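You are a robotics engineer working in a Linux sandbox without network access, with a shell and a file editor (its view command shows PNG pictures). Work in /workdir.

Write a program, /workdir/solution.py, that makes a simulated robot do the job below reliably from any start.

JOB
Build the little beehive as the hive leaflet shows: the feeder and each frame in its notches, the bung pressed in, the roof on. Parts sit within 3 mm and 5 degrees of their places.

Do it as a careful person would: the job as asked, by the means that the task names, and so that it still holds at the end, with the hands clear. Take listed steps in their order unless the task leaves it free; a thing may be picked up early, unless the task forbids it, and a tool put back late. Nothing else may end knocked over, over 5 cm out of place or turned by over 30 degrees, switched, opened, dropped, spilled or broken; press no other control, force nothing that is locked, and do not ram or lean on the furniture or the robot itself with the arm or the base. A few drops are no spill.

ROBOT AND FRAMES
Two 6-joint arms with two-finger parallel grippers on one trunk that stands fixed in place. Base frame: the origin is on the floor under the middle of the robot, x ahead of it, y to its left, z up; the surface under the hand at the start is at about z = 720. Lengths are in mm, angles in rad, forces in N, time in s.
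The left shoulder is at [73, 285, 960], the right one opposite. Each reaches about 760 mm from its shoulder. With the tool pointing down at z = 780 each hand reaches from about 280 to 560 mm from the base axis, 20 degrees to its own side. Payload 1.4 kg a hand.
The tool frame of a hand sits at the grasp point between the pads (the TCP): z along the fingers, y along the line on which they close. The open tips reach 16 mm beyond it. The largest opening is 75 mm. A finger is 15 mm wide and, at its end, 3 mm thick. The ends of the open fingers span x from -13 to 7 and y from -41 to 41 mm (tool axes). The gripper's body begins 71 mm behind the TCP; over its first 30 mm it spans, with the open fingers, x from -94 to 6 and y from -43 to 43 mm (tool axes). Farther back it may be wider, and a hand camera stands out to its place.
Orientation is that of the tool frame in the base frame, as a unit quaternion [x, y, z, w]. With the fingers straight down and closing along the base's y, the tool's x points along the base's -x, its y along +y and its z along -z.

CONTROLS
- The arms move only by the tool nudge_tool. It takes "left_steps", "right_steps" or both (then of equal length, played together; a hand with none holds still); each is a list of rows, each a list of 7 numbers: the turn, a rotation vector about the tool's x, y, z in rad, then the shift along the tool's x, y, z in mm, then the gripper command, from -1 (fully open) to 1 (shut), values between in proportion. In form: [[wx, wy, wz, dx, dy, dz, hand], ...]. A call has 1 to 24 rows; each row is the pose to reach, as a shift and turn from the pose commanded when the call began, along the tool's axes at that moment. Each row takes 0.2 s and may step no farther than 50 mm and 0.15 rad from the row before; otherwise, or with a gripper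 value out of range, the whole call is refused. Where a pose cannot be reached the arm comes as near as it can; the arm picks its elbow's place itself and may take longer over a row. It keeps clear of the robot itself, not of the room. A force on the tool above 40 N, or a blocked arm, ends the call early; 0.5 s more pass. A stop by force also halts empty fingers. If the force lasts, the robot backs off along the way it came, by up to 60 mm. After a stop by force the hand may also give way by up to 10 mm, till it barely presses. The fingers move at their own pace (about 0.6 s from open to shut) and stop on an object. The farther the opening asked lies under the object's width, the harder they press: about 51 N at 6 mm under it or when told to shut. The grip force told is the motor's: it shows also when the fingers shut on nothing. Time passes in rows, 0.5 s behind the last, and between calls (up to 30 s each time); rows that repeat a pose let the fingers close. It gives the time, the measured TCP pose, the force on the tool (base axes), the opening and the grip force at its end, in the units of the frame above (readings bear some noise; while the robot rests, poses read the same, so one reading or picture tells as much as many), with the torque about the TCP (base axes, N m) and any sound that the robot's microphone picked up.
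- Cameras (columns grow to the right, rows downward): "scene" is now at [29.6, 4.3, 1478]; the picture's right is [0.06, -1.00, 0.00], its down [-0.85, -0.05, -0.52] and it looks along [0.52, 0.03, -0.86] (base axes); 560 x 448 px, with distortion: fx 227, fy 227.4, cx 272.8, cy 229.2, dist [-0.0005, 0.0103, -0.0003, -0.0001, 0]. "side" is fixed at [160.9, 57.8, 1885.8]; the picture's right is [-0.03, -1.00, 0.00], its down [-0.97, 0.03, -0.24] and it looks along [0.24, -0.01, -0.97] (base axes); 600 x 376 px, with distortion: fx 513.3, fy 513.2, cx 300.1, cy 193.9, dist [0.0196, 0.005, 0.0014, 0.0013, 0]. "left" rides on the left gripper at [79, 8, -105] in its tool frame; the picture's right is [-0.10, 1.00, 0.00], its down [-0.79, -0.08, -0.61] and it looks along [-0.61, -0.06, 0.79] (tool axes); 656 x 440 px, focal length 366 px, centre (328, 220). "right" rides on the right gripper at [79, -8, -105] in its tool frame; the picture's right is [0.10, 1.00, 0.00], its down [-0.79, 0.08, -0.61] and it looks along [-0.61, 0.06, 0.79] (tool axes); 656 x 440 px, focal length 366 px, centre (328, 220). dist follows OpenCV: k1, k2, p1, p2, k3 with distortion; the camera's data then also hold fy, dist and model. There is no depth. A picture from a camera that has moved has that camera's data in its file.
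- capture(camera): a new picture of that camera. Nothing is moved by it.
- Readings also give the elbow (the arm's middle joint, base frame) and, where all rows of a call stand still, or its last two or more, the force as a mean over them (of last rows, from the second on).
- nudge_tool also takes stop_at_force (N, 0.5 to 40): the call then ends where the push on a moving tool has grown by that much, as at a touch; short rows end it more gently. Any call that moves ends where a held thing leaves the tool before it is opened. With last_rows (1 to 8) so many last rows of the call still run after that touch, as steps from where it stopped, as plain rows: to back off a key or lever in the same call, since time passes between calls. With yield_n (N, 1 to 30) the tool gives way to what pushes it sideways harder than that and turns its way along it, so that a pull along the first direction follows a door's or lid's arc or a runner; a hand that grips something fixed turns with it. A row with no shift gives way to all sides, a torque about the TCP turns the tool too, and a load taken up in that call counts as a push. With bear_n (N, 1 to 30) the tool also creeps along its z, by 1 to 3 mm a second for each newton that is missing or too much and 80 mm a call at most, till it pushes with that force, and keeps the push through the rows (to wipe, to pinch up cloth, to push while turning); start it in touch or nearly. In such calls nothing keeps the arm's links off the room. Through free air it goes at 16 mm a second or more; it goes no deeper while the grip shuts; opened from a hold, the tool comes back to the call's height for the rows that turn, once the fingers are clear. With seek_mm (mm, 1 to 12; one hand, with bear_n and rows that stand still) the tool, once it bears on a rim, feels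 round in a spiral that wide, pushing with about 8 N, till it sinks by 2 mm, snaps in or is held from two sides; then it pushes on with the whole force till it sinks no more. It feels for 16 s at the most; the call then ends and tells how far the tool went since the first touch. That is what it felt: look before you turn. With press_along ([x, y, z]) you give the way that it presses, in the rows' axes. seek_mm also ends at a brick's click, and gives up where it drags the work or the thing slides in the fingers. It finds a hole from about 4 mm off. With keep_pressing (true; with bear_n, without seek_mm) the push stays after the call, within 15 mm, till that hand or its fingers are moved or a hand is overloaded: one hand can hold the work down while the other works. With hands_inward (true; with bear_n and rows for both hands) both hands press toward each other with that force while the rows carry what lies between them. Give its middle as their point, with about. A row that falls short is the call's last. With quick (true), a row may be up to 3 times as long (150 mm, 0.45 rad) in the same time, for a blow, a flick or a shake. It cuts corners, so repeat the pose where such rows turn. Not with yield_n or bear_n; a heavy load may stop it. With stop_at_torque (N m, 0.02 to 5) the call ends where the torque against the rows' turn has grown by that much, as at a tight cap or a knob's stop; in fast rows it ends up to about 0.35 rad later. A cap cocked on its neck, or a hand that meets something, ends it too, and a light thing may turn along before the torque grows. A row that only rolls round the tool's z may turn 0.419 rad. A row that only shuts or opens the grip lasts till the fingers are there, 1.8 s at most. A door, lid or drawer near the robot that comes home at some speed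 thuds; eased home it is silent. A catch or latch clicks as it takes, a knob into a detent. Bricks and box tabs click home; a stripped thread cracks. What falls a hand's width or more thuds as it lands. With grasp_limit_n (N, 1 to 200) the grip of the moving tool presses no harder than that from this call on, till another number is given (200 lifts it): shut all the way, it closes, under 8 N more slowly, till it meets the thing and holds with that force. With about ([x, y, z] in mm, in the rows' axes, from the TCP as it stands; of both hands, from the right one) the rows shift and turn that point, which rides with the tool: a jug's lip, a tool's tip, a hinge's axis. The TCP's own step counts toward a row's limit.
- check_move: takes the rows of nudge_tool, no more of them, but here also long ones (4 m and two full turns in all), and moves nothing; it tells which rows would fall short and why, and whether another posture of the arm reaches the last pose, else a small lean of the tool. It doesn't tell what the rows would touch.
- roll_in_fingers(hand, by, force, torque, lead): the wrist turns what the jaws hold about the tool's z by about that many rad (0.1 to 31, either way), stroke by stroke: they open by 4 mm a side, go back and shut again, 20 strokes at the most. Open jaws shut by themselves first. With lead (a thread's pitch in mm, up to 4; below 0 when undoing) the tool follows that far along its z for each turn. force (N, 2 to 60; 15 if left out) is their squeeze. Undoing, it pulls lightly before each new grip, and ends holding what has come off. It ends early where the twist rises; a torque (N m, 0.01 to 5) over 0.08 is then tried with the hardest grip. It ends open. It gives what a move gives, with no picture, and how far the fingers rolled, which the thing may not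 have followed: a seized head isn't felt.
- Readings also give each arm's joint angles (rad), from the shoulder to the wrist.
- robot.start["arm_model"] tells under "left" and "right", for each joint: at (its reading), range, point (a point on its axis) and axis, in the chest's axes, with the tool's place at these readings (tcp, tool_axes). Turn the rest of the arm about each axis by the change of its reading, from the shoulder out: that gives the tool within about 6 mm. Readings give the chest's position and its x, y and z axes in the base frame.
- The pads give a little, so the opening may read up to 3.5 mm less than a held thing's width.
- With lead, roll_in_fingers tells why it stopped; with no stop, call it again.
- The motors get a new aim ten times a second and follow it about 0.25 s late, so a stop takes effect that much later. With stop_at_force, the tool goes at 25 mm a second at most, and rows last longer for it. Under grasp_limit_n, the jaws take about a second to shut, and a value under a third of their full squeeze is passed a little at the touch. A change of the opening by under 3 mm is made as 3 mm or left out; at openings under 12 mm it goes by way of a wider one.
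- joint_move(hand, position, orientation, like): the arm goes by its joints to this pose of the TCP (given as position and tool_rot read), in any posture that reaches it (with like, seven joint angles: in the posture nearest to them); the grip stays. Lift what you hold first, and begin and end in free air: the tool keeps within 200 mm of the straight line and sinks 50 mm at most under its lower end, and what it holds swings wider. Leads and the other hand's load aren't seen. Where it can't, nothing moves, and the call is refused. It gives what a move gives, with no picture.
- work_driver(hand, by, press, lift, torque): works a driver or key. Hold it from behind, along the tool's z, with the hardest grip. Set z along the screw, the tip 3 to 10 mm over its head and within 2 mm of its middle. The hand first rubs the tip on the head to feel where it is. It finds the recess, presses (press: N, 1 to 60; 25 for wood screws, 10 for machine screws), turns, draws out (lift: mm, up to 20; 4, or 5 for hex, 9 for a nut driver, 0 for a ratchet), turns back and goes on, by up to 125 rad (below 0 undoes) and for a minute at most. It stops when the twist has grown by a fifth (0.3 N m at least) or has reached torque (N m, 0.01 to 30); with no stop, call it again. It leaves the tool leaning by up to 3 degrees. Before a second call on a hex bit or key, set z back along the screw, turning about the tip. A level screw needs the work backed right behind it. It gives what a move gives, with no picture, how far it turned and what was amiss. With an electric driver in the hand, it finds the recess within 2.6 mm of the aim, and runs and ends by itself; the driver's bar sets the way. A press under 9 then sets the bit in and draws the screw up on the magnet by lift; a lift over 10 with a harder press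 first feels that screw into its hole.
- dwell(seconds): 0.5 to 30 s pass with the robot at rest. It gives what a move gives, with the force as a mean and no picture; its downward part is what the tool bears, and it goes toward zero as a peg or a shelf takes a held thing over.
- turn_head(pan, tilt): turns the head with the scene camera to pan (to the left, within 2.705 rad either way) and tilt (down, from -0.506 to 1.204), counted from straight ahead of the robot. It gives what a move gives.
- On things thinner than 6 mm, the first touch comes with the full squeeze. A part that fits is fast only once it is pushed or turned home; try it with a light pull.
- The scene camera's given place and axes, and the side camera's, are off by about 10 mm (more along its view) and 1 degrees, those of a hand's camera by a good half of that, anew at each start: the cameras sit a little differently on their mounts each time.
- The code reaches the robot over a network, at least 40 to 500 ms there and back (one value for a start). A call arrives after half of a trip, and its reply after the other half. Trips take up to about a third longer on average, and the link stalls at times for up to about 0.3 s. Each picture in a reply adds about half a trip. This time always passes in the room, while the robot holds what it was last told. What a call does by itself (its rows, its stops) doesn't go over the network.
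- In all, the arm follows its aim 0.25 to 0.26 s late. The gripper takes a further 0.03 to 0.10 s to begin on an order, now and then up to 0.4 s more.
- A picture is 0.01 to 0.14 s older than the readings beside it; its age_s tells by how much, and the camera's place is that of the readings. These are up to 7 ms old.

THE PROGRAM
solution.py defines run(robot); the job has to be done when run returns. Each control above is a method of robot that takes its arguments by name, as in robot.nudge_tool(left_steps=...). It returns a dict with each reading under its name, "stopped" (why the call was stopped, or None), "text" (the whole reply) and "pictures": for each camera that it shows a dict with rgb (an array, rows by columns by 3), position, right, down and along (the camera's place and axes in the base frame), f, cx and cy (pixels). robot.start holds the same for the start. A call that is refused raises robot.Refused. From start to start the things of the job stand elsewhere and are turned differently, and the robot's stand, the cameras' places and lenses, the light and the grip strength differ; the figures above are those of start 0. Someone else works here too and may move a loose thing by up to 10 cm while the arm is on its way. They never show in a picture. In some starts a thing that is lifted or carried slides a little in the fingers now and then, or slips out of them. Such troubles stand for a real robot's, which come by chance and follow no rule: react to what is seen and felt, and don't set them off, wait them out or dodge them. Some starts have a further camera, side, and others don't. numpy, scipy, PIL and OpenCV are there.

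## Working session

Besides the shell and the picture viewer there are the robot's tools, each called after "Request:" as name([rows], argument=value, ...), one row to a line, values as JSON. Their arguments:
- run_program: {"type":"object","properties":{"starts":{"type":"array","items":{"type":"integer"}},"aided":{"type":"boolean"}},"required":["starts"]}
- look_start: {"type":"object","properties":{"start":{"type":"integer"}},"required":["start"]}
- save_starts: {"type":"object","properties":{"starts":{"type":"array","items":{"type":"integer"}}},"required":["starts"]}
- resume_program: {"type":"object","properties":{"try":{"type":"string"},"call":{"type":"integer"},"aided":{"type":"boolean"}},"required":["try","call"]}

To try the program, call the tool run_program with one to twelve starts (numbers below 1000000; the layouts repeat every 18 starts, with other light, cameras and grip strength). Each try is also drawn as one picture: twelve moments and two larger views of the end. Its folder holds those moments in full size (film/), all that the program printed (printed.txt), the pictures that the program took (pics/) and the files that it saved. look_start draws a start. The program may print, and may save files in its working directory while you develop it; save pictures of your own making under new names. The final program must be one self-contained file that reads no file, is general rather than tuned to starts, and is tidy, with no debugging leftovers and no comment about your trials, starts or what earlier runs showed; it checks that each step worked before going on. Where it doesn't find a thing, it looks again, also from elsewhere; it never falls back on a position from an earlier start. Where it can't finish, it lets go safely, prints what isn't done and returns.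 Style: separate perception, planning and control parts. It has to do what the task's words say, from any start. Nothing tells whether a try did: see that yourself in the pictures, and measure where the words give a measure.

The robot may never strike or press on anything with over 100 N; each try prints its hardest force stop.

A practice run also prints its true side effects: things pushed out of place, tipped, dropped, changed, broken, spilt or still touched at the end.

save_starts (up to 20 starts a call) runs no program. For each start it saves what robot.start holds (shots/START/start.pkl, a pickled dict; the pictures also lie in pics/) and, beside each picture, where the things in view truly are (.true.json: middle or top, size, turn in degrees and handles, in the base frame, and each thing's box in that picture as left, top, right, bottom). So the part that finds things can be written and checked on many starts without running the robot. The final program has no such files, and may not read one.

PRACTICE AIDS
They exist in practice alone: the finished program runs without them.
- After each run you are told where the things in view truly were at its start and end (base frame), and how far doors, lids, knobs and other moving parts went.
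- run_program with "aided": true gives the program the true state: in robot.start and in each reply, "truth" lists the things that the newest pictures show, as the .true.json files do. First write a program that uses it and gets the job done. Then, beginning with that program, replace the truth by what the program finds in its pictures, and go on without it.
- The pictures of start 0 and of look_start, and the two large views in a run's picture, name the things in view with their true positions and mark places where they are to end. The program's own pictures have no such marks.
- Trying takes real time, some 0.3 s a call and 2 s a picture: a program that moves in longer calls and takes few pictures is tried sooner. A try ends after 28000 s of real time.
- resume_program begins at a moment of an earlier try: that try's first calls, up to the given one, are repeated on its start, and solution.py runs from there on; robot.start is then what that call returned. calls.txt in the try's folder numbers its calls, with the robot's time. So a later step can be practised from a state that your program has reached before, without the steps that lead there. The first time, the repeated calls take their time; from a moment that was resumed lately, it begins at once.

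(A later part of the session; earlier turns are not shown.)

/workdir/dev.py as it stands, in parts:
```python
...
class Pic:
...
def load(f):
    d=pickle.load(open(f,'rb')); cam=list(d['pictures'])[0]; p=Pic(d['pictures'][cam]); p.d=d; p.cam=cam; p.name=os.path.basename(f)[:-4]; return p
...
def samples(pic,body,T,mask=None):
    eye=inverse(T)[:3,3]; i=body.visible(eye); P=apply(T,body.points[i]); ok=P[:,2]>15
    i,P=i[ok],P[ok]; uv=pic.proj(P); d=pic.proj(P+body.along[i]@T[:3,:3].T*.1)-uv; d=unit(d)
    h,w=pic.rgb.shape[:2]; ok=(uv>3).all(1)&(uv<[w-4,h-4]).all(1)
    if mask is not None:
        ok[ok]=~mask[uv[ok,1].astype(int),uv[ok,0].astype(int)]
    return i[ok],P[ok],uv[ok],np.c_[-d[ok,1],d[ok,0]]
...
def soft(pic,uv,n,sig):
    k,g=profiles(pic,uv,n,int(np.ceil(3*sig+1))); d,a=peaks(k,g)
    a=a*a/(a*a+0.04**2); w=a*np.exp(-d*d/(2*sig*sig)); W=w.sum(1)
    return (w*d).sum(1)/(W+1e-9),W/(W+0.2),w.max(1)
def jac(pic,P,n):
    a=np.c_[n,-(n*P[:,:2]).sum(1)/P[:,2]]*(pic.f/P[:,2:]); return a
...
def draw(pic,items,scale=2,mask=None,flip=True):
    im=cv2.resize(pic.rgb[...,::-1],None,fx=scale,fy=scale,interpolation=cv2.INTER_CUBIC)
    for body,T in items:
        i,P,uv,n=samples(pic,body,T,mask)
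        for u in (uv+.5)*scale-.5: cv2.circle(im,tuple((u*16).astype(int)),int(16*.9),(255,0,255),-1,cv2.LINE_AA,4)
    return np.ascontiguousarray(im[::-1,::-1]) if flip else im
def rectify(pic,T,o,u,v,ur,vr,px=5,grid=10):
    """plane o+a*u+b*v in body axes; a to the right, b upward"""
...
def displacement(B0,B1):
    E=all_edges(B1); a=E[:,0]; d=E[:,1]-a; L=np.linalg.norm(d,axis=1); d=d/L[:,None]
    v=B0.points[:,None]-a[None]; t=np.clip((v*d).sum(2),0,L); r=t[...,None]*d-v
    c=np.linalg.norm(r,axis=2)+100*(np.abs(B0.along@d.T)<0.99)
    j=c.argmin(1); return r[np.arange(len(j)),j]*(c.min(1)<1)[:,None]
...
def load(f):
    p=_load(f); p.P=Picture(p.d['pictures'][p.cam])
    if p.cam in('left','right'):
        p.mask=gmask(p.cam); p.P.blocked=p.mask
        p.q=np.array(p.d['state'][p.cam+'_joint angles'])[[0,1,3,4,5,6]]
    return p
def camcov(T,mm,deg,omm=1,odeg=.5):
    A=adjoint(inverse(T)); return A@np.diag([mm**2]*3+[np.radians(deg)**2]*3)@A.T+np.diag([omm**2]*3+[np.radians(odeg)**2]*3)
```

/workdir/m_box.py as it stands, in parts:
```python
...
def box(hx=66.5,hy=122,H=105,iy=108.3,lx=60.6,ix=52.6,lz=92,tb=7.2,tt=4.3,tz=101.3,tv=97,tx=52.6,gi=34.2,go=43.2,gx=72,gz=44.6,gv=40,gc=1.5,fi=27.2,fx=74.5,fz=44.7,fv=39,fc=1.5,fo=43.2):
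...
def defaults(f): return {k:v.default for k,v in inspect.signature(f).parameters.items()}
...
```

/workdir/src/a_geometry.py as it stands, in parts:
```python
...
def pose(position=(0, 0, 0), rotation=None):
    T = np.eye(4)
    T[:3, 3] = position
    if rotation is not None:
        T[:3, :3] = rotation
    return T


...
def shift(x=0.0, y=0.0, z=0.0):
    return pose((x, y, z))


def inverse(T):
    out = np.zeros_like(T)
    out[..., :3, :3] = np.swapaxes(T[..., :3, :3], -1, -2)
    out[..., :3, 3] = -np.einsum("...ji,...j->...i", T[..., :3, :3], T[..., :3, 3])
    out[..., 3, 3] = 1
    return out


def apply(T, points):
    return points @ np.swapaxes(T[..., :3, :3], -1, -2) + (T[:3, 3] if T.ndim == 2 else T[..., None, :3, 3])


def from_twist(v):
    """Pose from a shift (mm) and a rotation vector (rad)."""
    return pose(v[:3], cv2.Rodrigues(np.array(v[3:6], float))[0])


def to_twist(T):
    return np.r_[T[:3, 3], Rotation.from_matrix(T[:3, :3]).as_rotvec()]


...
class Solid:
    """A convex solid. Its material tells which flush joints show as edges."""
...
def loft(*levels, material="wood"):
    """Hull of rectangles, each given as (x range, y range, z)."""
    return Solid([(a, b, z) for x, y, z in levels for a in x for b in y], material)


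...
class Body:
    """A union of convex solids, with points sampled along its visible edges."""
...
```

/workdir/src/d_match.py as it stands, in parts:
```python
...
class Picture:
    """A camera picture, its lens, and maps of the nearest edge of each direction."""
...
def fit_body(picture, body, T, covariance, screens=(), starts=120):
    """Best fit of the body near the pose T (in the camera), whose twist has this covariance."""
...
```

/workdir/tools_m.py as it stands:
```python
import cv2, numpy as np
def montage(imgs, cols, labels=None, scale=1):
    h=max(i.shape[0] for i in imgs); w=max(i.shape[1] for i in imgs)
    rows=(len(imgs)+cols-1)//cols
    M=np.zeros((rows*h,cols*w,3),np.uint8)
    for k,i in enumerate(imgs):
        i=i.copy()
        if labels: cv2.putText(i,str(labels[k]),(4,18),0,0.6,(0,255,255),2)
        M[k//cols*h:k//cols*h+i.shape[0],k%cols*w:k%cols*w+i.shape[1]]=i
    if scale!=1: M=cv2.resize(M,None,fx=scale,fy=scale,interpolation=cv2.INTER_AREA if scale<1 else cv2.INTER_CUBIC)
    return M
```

```bash
cd /workdir; cat > m4.py <<'E'
from m_box import *
D=pickle.load(open('v/cal_left.pkl','rb'))[::2]; B=box()
V=[(load(d['f']),d['T']) for d in D]; Ts=[v[1] for v in V]
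x=np.zeros(5) # f scale, cx, cy, k1, aspect
for sig in (1.5,1,1,1,.8,.8):
    N=5+6*len(V); H=np.eye(N)*1e-3; g=np.zeros(N); E=[]
    for v,((p,_),T) in enumerate(zip(V,Ts)):
        i,P,uv,n=samples(p,B,T,p.mask); r=(uv-p.c); r2=(r*r).sum(1,keepdims=True)/p.f**2
        Dk=np.stack([r,np.tile([1.,0],(len(r),1)),np.tile([0,1.],(len(r),1)),r*r2,r*[0,1]],-1)
        e,w,q=soft(p,uv+Dk@x,n,sig); a=jac(p,P,n)@T[:3,:3]
        J=np.zeros((len(i),N)); J[:,:5]=np.einsum('nj,njk->nk',n,Dk); J[:,5+6*v:11+6*v]=np.c_[a,np.cross(B.points[i],a)]
        H+=J.T@(J*w[:,None]); g+=J.T@(w*e); E.append(np.sqrt((w*e*e).sum()/w.sum()))
    d=np.linalg.solve(H,g)*1.2; x+=d[:5]; Ts=[T@from_twist(d[5+6*v:11+6*v]) for v,T in enumerate(Ts)]
    print((x*[100,1,1,100,100]).round(3),np.mean(E))
print(np.sqrt(np.diag(np.linalg.inv(H)))[:5]*[100,1,1,100,100])
for i in range(0,8):
  st=pickle.load(open(f'shots/{i}/start.pkl','rb'))
  for h in ('left','right'):
    t=pose(st[h+'_position'],Rotation.from_quat(st[h+'_tool_rot']).as_matrix()); v=to_twist(inverse(t)@Pic(st['pictures'][h]).T); print(i,h,v[:3],np.degrees(v[3:]),st['pictures'][h]['f'],st['pictures'][h]['cx'],end=' | ')
  print()
E
python3 m4.py
```

```text
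[ 0.15 -0.37  2.71 -0.86 -0.02] 0.425339223503492
[ 0.19 -0.61  3.65 -0.96 -0.1 ] 0.3785214720684496
[ 0.2  -0.64  3.77 -0.97 -0.1 ] 0.3723383658953484
[ 0.2  -0.65  3.78 -0.97 -0.1 ] 0.37298098955329706
[ 0.19 -0.72  3.84 -0.98 -0.11] 0.3676885222348252
[ 0.17 -0.74  3.77 -0.97 -0.1 ] 0.3664236755139176
[0.08 0.19 0.37 0.11 0.03]
0 left [  78.87    7.   -105.15] [-28.39 -31.47  91.74] 366.1 328.0 | 0 right [  78.73   -7.49 -104.34] [-30.51 -27.77  81.12] 366.1 328.0 | 
1 left [  79.57    7.52 -105.47] [-28.38 -31.25  91.74] 366.1 328.0 | 1 right [  78.82   -7.87 -104.27] [-30.61 -27.7   81.05] 366.1 328.0 | 
2 left [  76.5     6.91 -101.71] [-28.31 -31.38  91.76] 366.1 328.0 | 2 right [  78.91   -7.58 -103.97] [-30.53 -27.72  81.16] 366.1 328.0 | 
3 left [  79.73    6.94 -105.06] [-28.29 -31.45  91.73] 366.1 328.0 | 3 right [  78.7    -7.98 -103.95] [-30.46 -27.7   81.12] 366.1 328.0 | 
4 left [  78.92    6.73 -105.31] [-28.25 -31.42  91.8 ] 366.1 328.0 | 4 right [  79.19   -7.24 -103.83] [-30.52 -27.72  81.15] 366.1 328.0 | 
5 left [  79.5     8.28 -105.38] [-28.32 -31.28  91.79] 366.1 328.0 | 5 right [  79.37   -8.04 -103.75] [-30.45 -27.74  81.16] 366.1 328.0 | 
6 left [  78.94    7.56 -104.89] [-28.47 -31.36  91.72] 366.1 328.0 | 6 right [  79.14   -7.54 -104.1 ] [-30.6  -27.73  81.04] 366.1 328.0 | 
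7 left [  79.73    7.25 -105.15] [-28.48 -31.26  91.81] 366.1 328.0 | 7 right [  78.92   -7.96 -103.97] [-30.63 -27.69  81.16] 366.1 328.0 | 
```

```bash
cd /workdir; python3 -c "
from dev import *
def g(i): return (255*(i/255.)**0.5).astype(np.uint8)
def grid(i,x0,y0,s,st=20):
    for x in range((x0//st+1)*st,x0+int(i.shape[1]/s),st):
        cv2.putText(i,str(x),(int((x-x0+.5)*s)-10,10),0,.35,(0,255,255),1)
        for y in range((y0//st+1)*st,y0+int(i.shape[0]/s),st): cv2.circle(i,(int((x-x0+.5)*s),int((y-y0+.5)*s)),1,(0,0,255),-1)
    for y in range((y0//st+1)*st,y0+int(i.shape[0]/s),st): cv2.putText(i,str(y),(0,int((y-y0+.5)*s)+4),0,.35,(0,255,255),1)
    return i
a=cv2.imread('runs/007_start0/grip_left0.png')[160:440,80:640]; a=grid(cv2.resize(g(a),None,fx=3,fy=3,interpolation=cv2.INTER_CUBIC),80,160,3)
H=[]
for k in (0,3,4):
    p=load(f'runs/007_start0/hand{k}.pkl'); s=p.d['state']; Tr=pose(s['right_position'],Rotation.from_quat(s['right_tool_rot']).as_matrix())
    C=from_twist(np.r_[-3,0,-7,np.radians([-1,-2.2,-3.5])]); T=inverse(p.T@C)@Tr
    if k==0: H.append(rectify(p,T,(0,0,0),(1,0,0),(0,0,-1),(-170,130),(-40,300),2.4,20))
    else: H.append(rectify(p,T,(-44,0,0),(0,-1,0),(0,0,-1),(-120,80),(-40,300),2.4,20))
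b=np.hstack([g(h) for h in H]); cv2.imwrite('v/a.png',montage([a,b],1))
"
```

```text
(no output)
```

View /workdir/v/a.png

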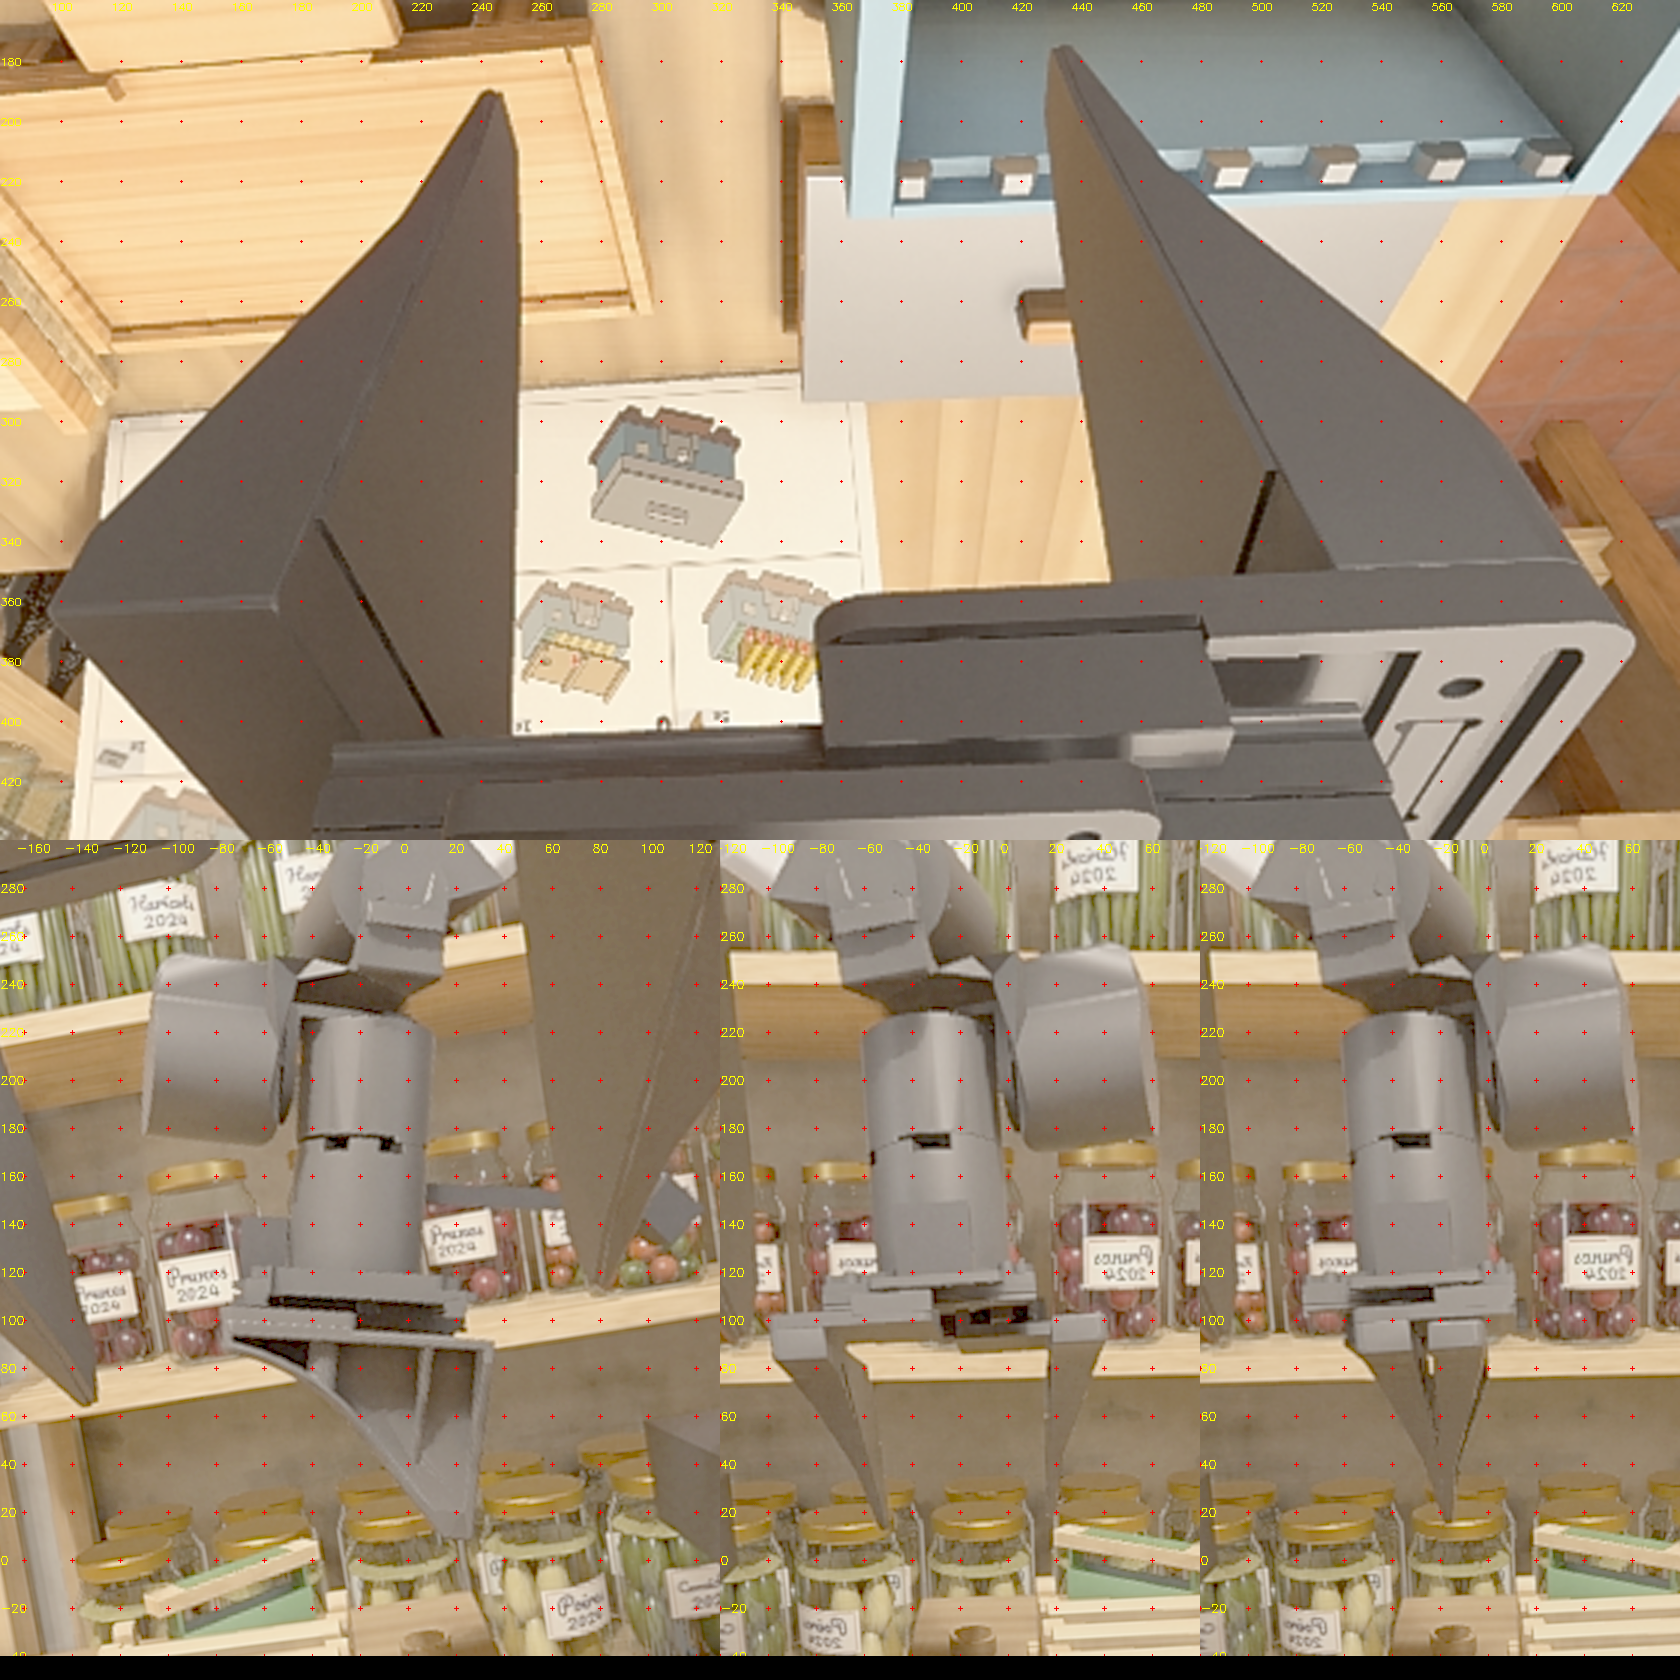

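```bash
cd /workdir; cat > m5.py <<'E'
from m_box import *
def finger(z0=16,a0=-4,b0=5,t0=2.5,za=10,aa=-10,z1=-7,a1=-22,b1=6,t1=7,z2=-50,a2=-60,b2=6.5,t2=21):
    ta=t0+(t1-t0)*(z0-za)/(z0-z1); ba=b0+(b1-b0)*(z0-za)/(z0-z1)
    a1=aa+(a2-aa)*(za-z1)/(za-z2)
    B=Body([loft(((a0,b0),(0,t0),z0),((aa,ba),(0,ta),za),((a1,b1),(0,t1),z1)),loft(((a1,b1),(0,t1),z1),((a2,b2),(0,t2),z2))],1.5)
    k=(B.points[:,2]>z2+3)&~((np.abs(B.points[:,2]-z1)<.01))&~((B.points[:,1]<.01)&(B.points[:,0]>3)&(B.points[:,2]<z0-.1))
    for n in ('points','along','normals','outline_only','edge'): setattr(B,n,getattr(B,n)[k])
    B.outline_only[:]=True
    return B
MOUNT={'left':pose((79,7.5,-105),Rotation.from_rotvec(np.radians([-28.36,-31.36,91.76])).as_matrix()),'right':pose((79,-7.5,-105),Rotation.from_rotvec(np.radians([-30.54,-27.72,81.13])).as_matrix())}
MIR=np.diag([1,-1,1,1.])
if __name__=='__main__':
  par=defaults(finger); G=[]
  for h in MOUNT:
    V=[]
    for k in range(3):
        p=load(f'runs/007_start0/grip_{h}{k}.pkl'); V.append((p,p.d['state'][h+'_width']))
    G.append((h,V))
    for s in range(1,24):
        st=pickle.load(open(f'shots/{s}/start.pkl','rb')); G.append((h,[(Pic(st['pictures'][h]),st[h+'_width'])]))
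  for h,V in G:
    for p,w in V: p.G=None; p.P=None
  X=np.zeros((len(G),10)); free=[k for k in par if k!='a1']; m=len(free); SD=np.array([3]*3+[.008]*3+[.004,2.5,2.5,.008])
  B=finger(**par)
  for g,(h,V) in enumerate(G):
    p,w=V[0]; P=Picture(dict(rgb=p.rgb,f=p.f,cx=328,cy=220,right=[1,0,0],down=[0,1,0],along=[0,0,1],position=[0,0,0]))
    S=[Solid(apply(M@shift(y=w/2),s.corners)) for s in B.solids for M in (np.eye(4),MIR)]; BB=Body(S,1.5); BB.outline_only[:]=True
    T0=inverse(MOUNT[h]); mt=fit_body(P,BB,T0,camcov(T0,3,.6,.1,.01),starts=200); X[g,:6]=to_twist(inverse(MOUNT[h])@inverse(mt.T))
  for sig in (4,4,3,3,2,2,1.5,1.5,1,1,1,1):
    B=finger(**par); D=np.stack([displacement(B,finger(**{**par,k:par[k]+.04}))/.04 for k in free],-1)
    N=m+10*len(G); H=np.diag(np.r_[[.3]*m,np.tile(1/SD**2,len(G))]); gr=np.r_[np.zeros(m),(-X/SD**2).ravel()]; Q=[]
    for g,(h,V) in enumerate(G):
      for p,w in V:
        for M in (np.eye(4),MIR):
            T=inverse(MOUNT[h]@from_twist(X[g,:6]))@M@shift(y=w/2)
            i,P,uv,n=samples(p,B,T); r=(uv-p.c); r2=(r*r).sum(1,keepdims=True)/p.f**2
            Dk=np.stack([r,np.tile([1.,0],(len(r),1)),np.tile([0,1.],(len(r),1)),r*r2],-1)
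            e,wt,q=soft(p,uv+Dk@X[g,6:],n,sig); a=jac(p,P,n); wt=wt*.5/sig
            J=np.c_[np.einsum('nj,njk->nk',a@T[:3,:3],D[i]),-a,-np.cross(P,a),np.einsum('nj,njk->nk',n,Dk)]
            ix=np.r_[:m,m+10*g:m+10*g+10]; H[np.ix_(ix,ix)]+=J.T@(J*wt[:,None]); gr[ix]+=J.T@(wt*e); Q.append(q.mean())
    x=np.linalg.solve(H,gr)
    for k,d in zip(free,x): par[k]+=d
    X+=x[m:].reshape(-1,10)
  print({k:round(float(v),2) for k,v in par.items()},np.sqrt(np.diag(np.linalg.inv(H)))[:m],np.mean(Q),np.min(Q))
  sc=np.array([1]*3+[57.3]*3+[100,1,1,100])
  for h in MOUNT:
    Y=X[[g for g in range(len(G)) if G[g][0]==h]]*sc; print(h,Y[0],'\n mean',Y.mean(0),'\n sd',Y.std(0))
  I=[]
  for g in (0,5,24,30):
    h,V=G[g]; p,w=V[-1]; p.c=p.c+X[g,7:9]; p.f*=1+X[g,6]; I.append(draw(p,[(finger(**par),inverse(MOUNT[h]@from_twist(X[g,:6]))@M@shift(y=w/2)) for M in (np.eye(4),MIR)],1.5)[80:430])
  cv2.imwrite('v/a.png',montage(I,2))
E
python3 m5.py
```

```text
{'z0': 15.78, 'a0': -5.38, 'b0': 5.34, 't0': 2.74, 'za': 3.19, 'aa': -16.88, 'z1': -12.97, 'a1': -22.0, 'b1': 6.74, 't1': 6.7, 'z2': -53.8, 'a2': -54.72, 'b2': 8.37, 't2': 21.85} [0.42 0.45 0.41 0.06 0.82 0.64 0.5  0.44 0.13 1.47 1.02 0.5  0.64] 0.7897896942865311 0.15648420136947608
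left [-3.9   0.1  -8.31  0.28 -0.18 -0.42 -0.08 -1.17 -1.23 -0.91] 
 mean [ 0.01 -0.57  0.49  0.13  0.03  0.2   0.01  0.65 -0.03 -0.01] 
 sd [2.21 2.4  5.21 0.35 0.2  0.3  0.13 1.28 0.99 0.26]
right [ 3.18  0.44 -3.76  0.51  0.14 -0.52  0.13  1.69 -1.06 -1.24] 
 mean [ 0.2   0.55 -0.43 -0.11  0.03 -0.16 -0.01 -0.48 -0.52 -0.01] 
 sd [3.26 2.78 3.9  0.49 0.22 0.25 0.1  1.23 0.94 0.32]
```

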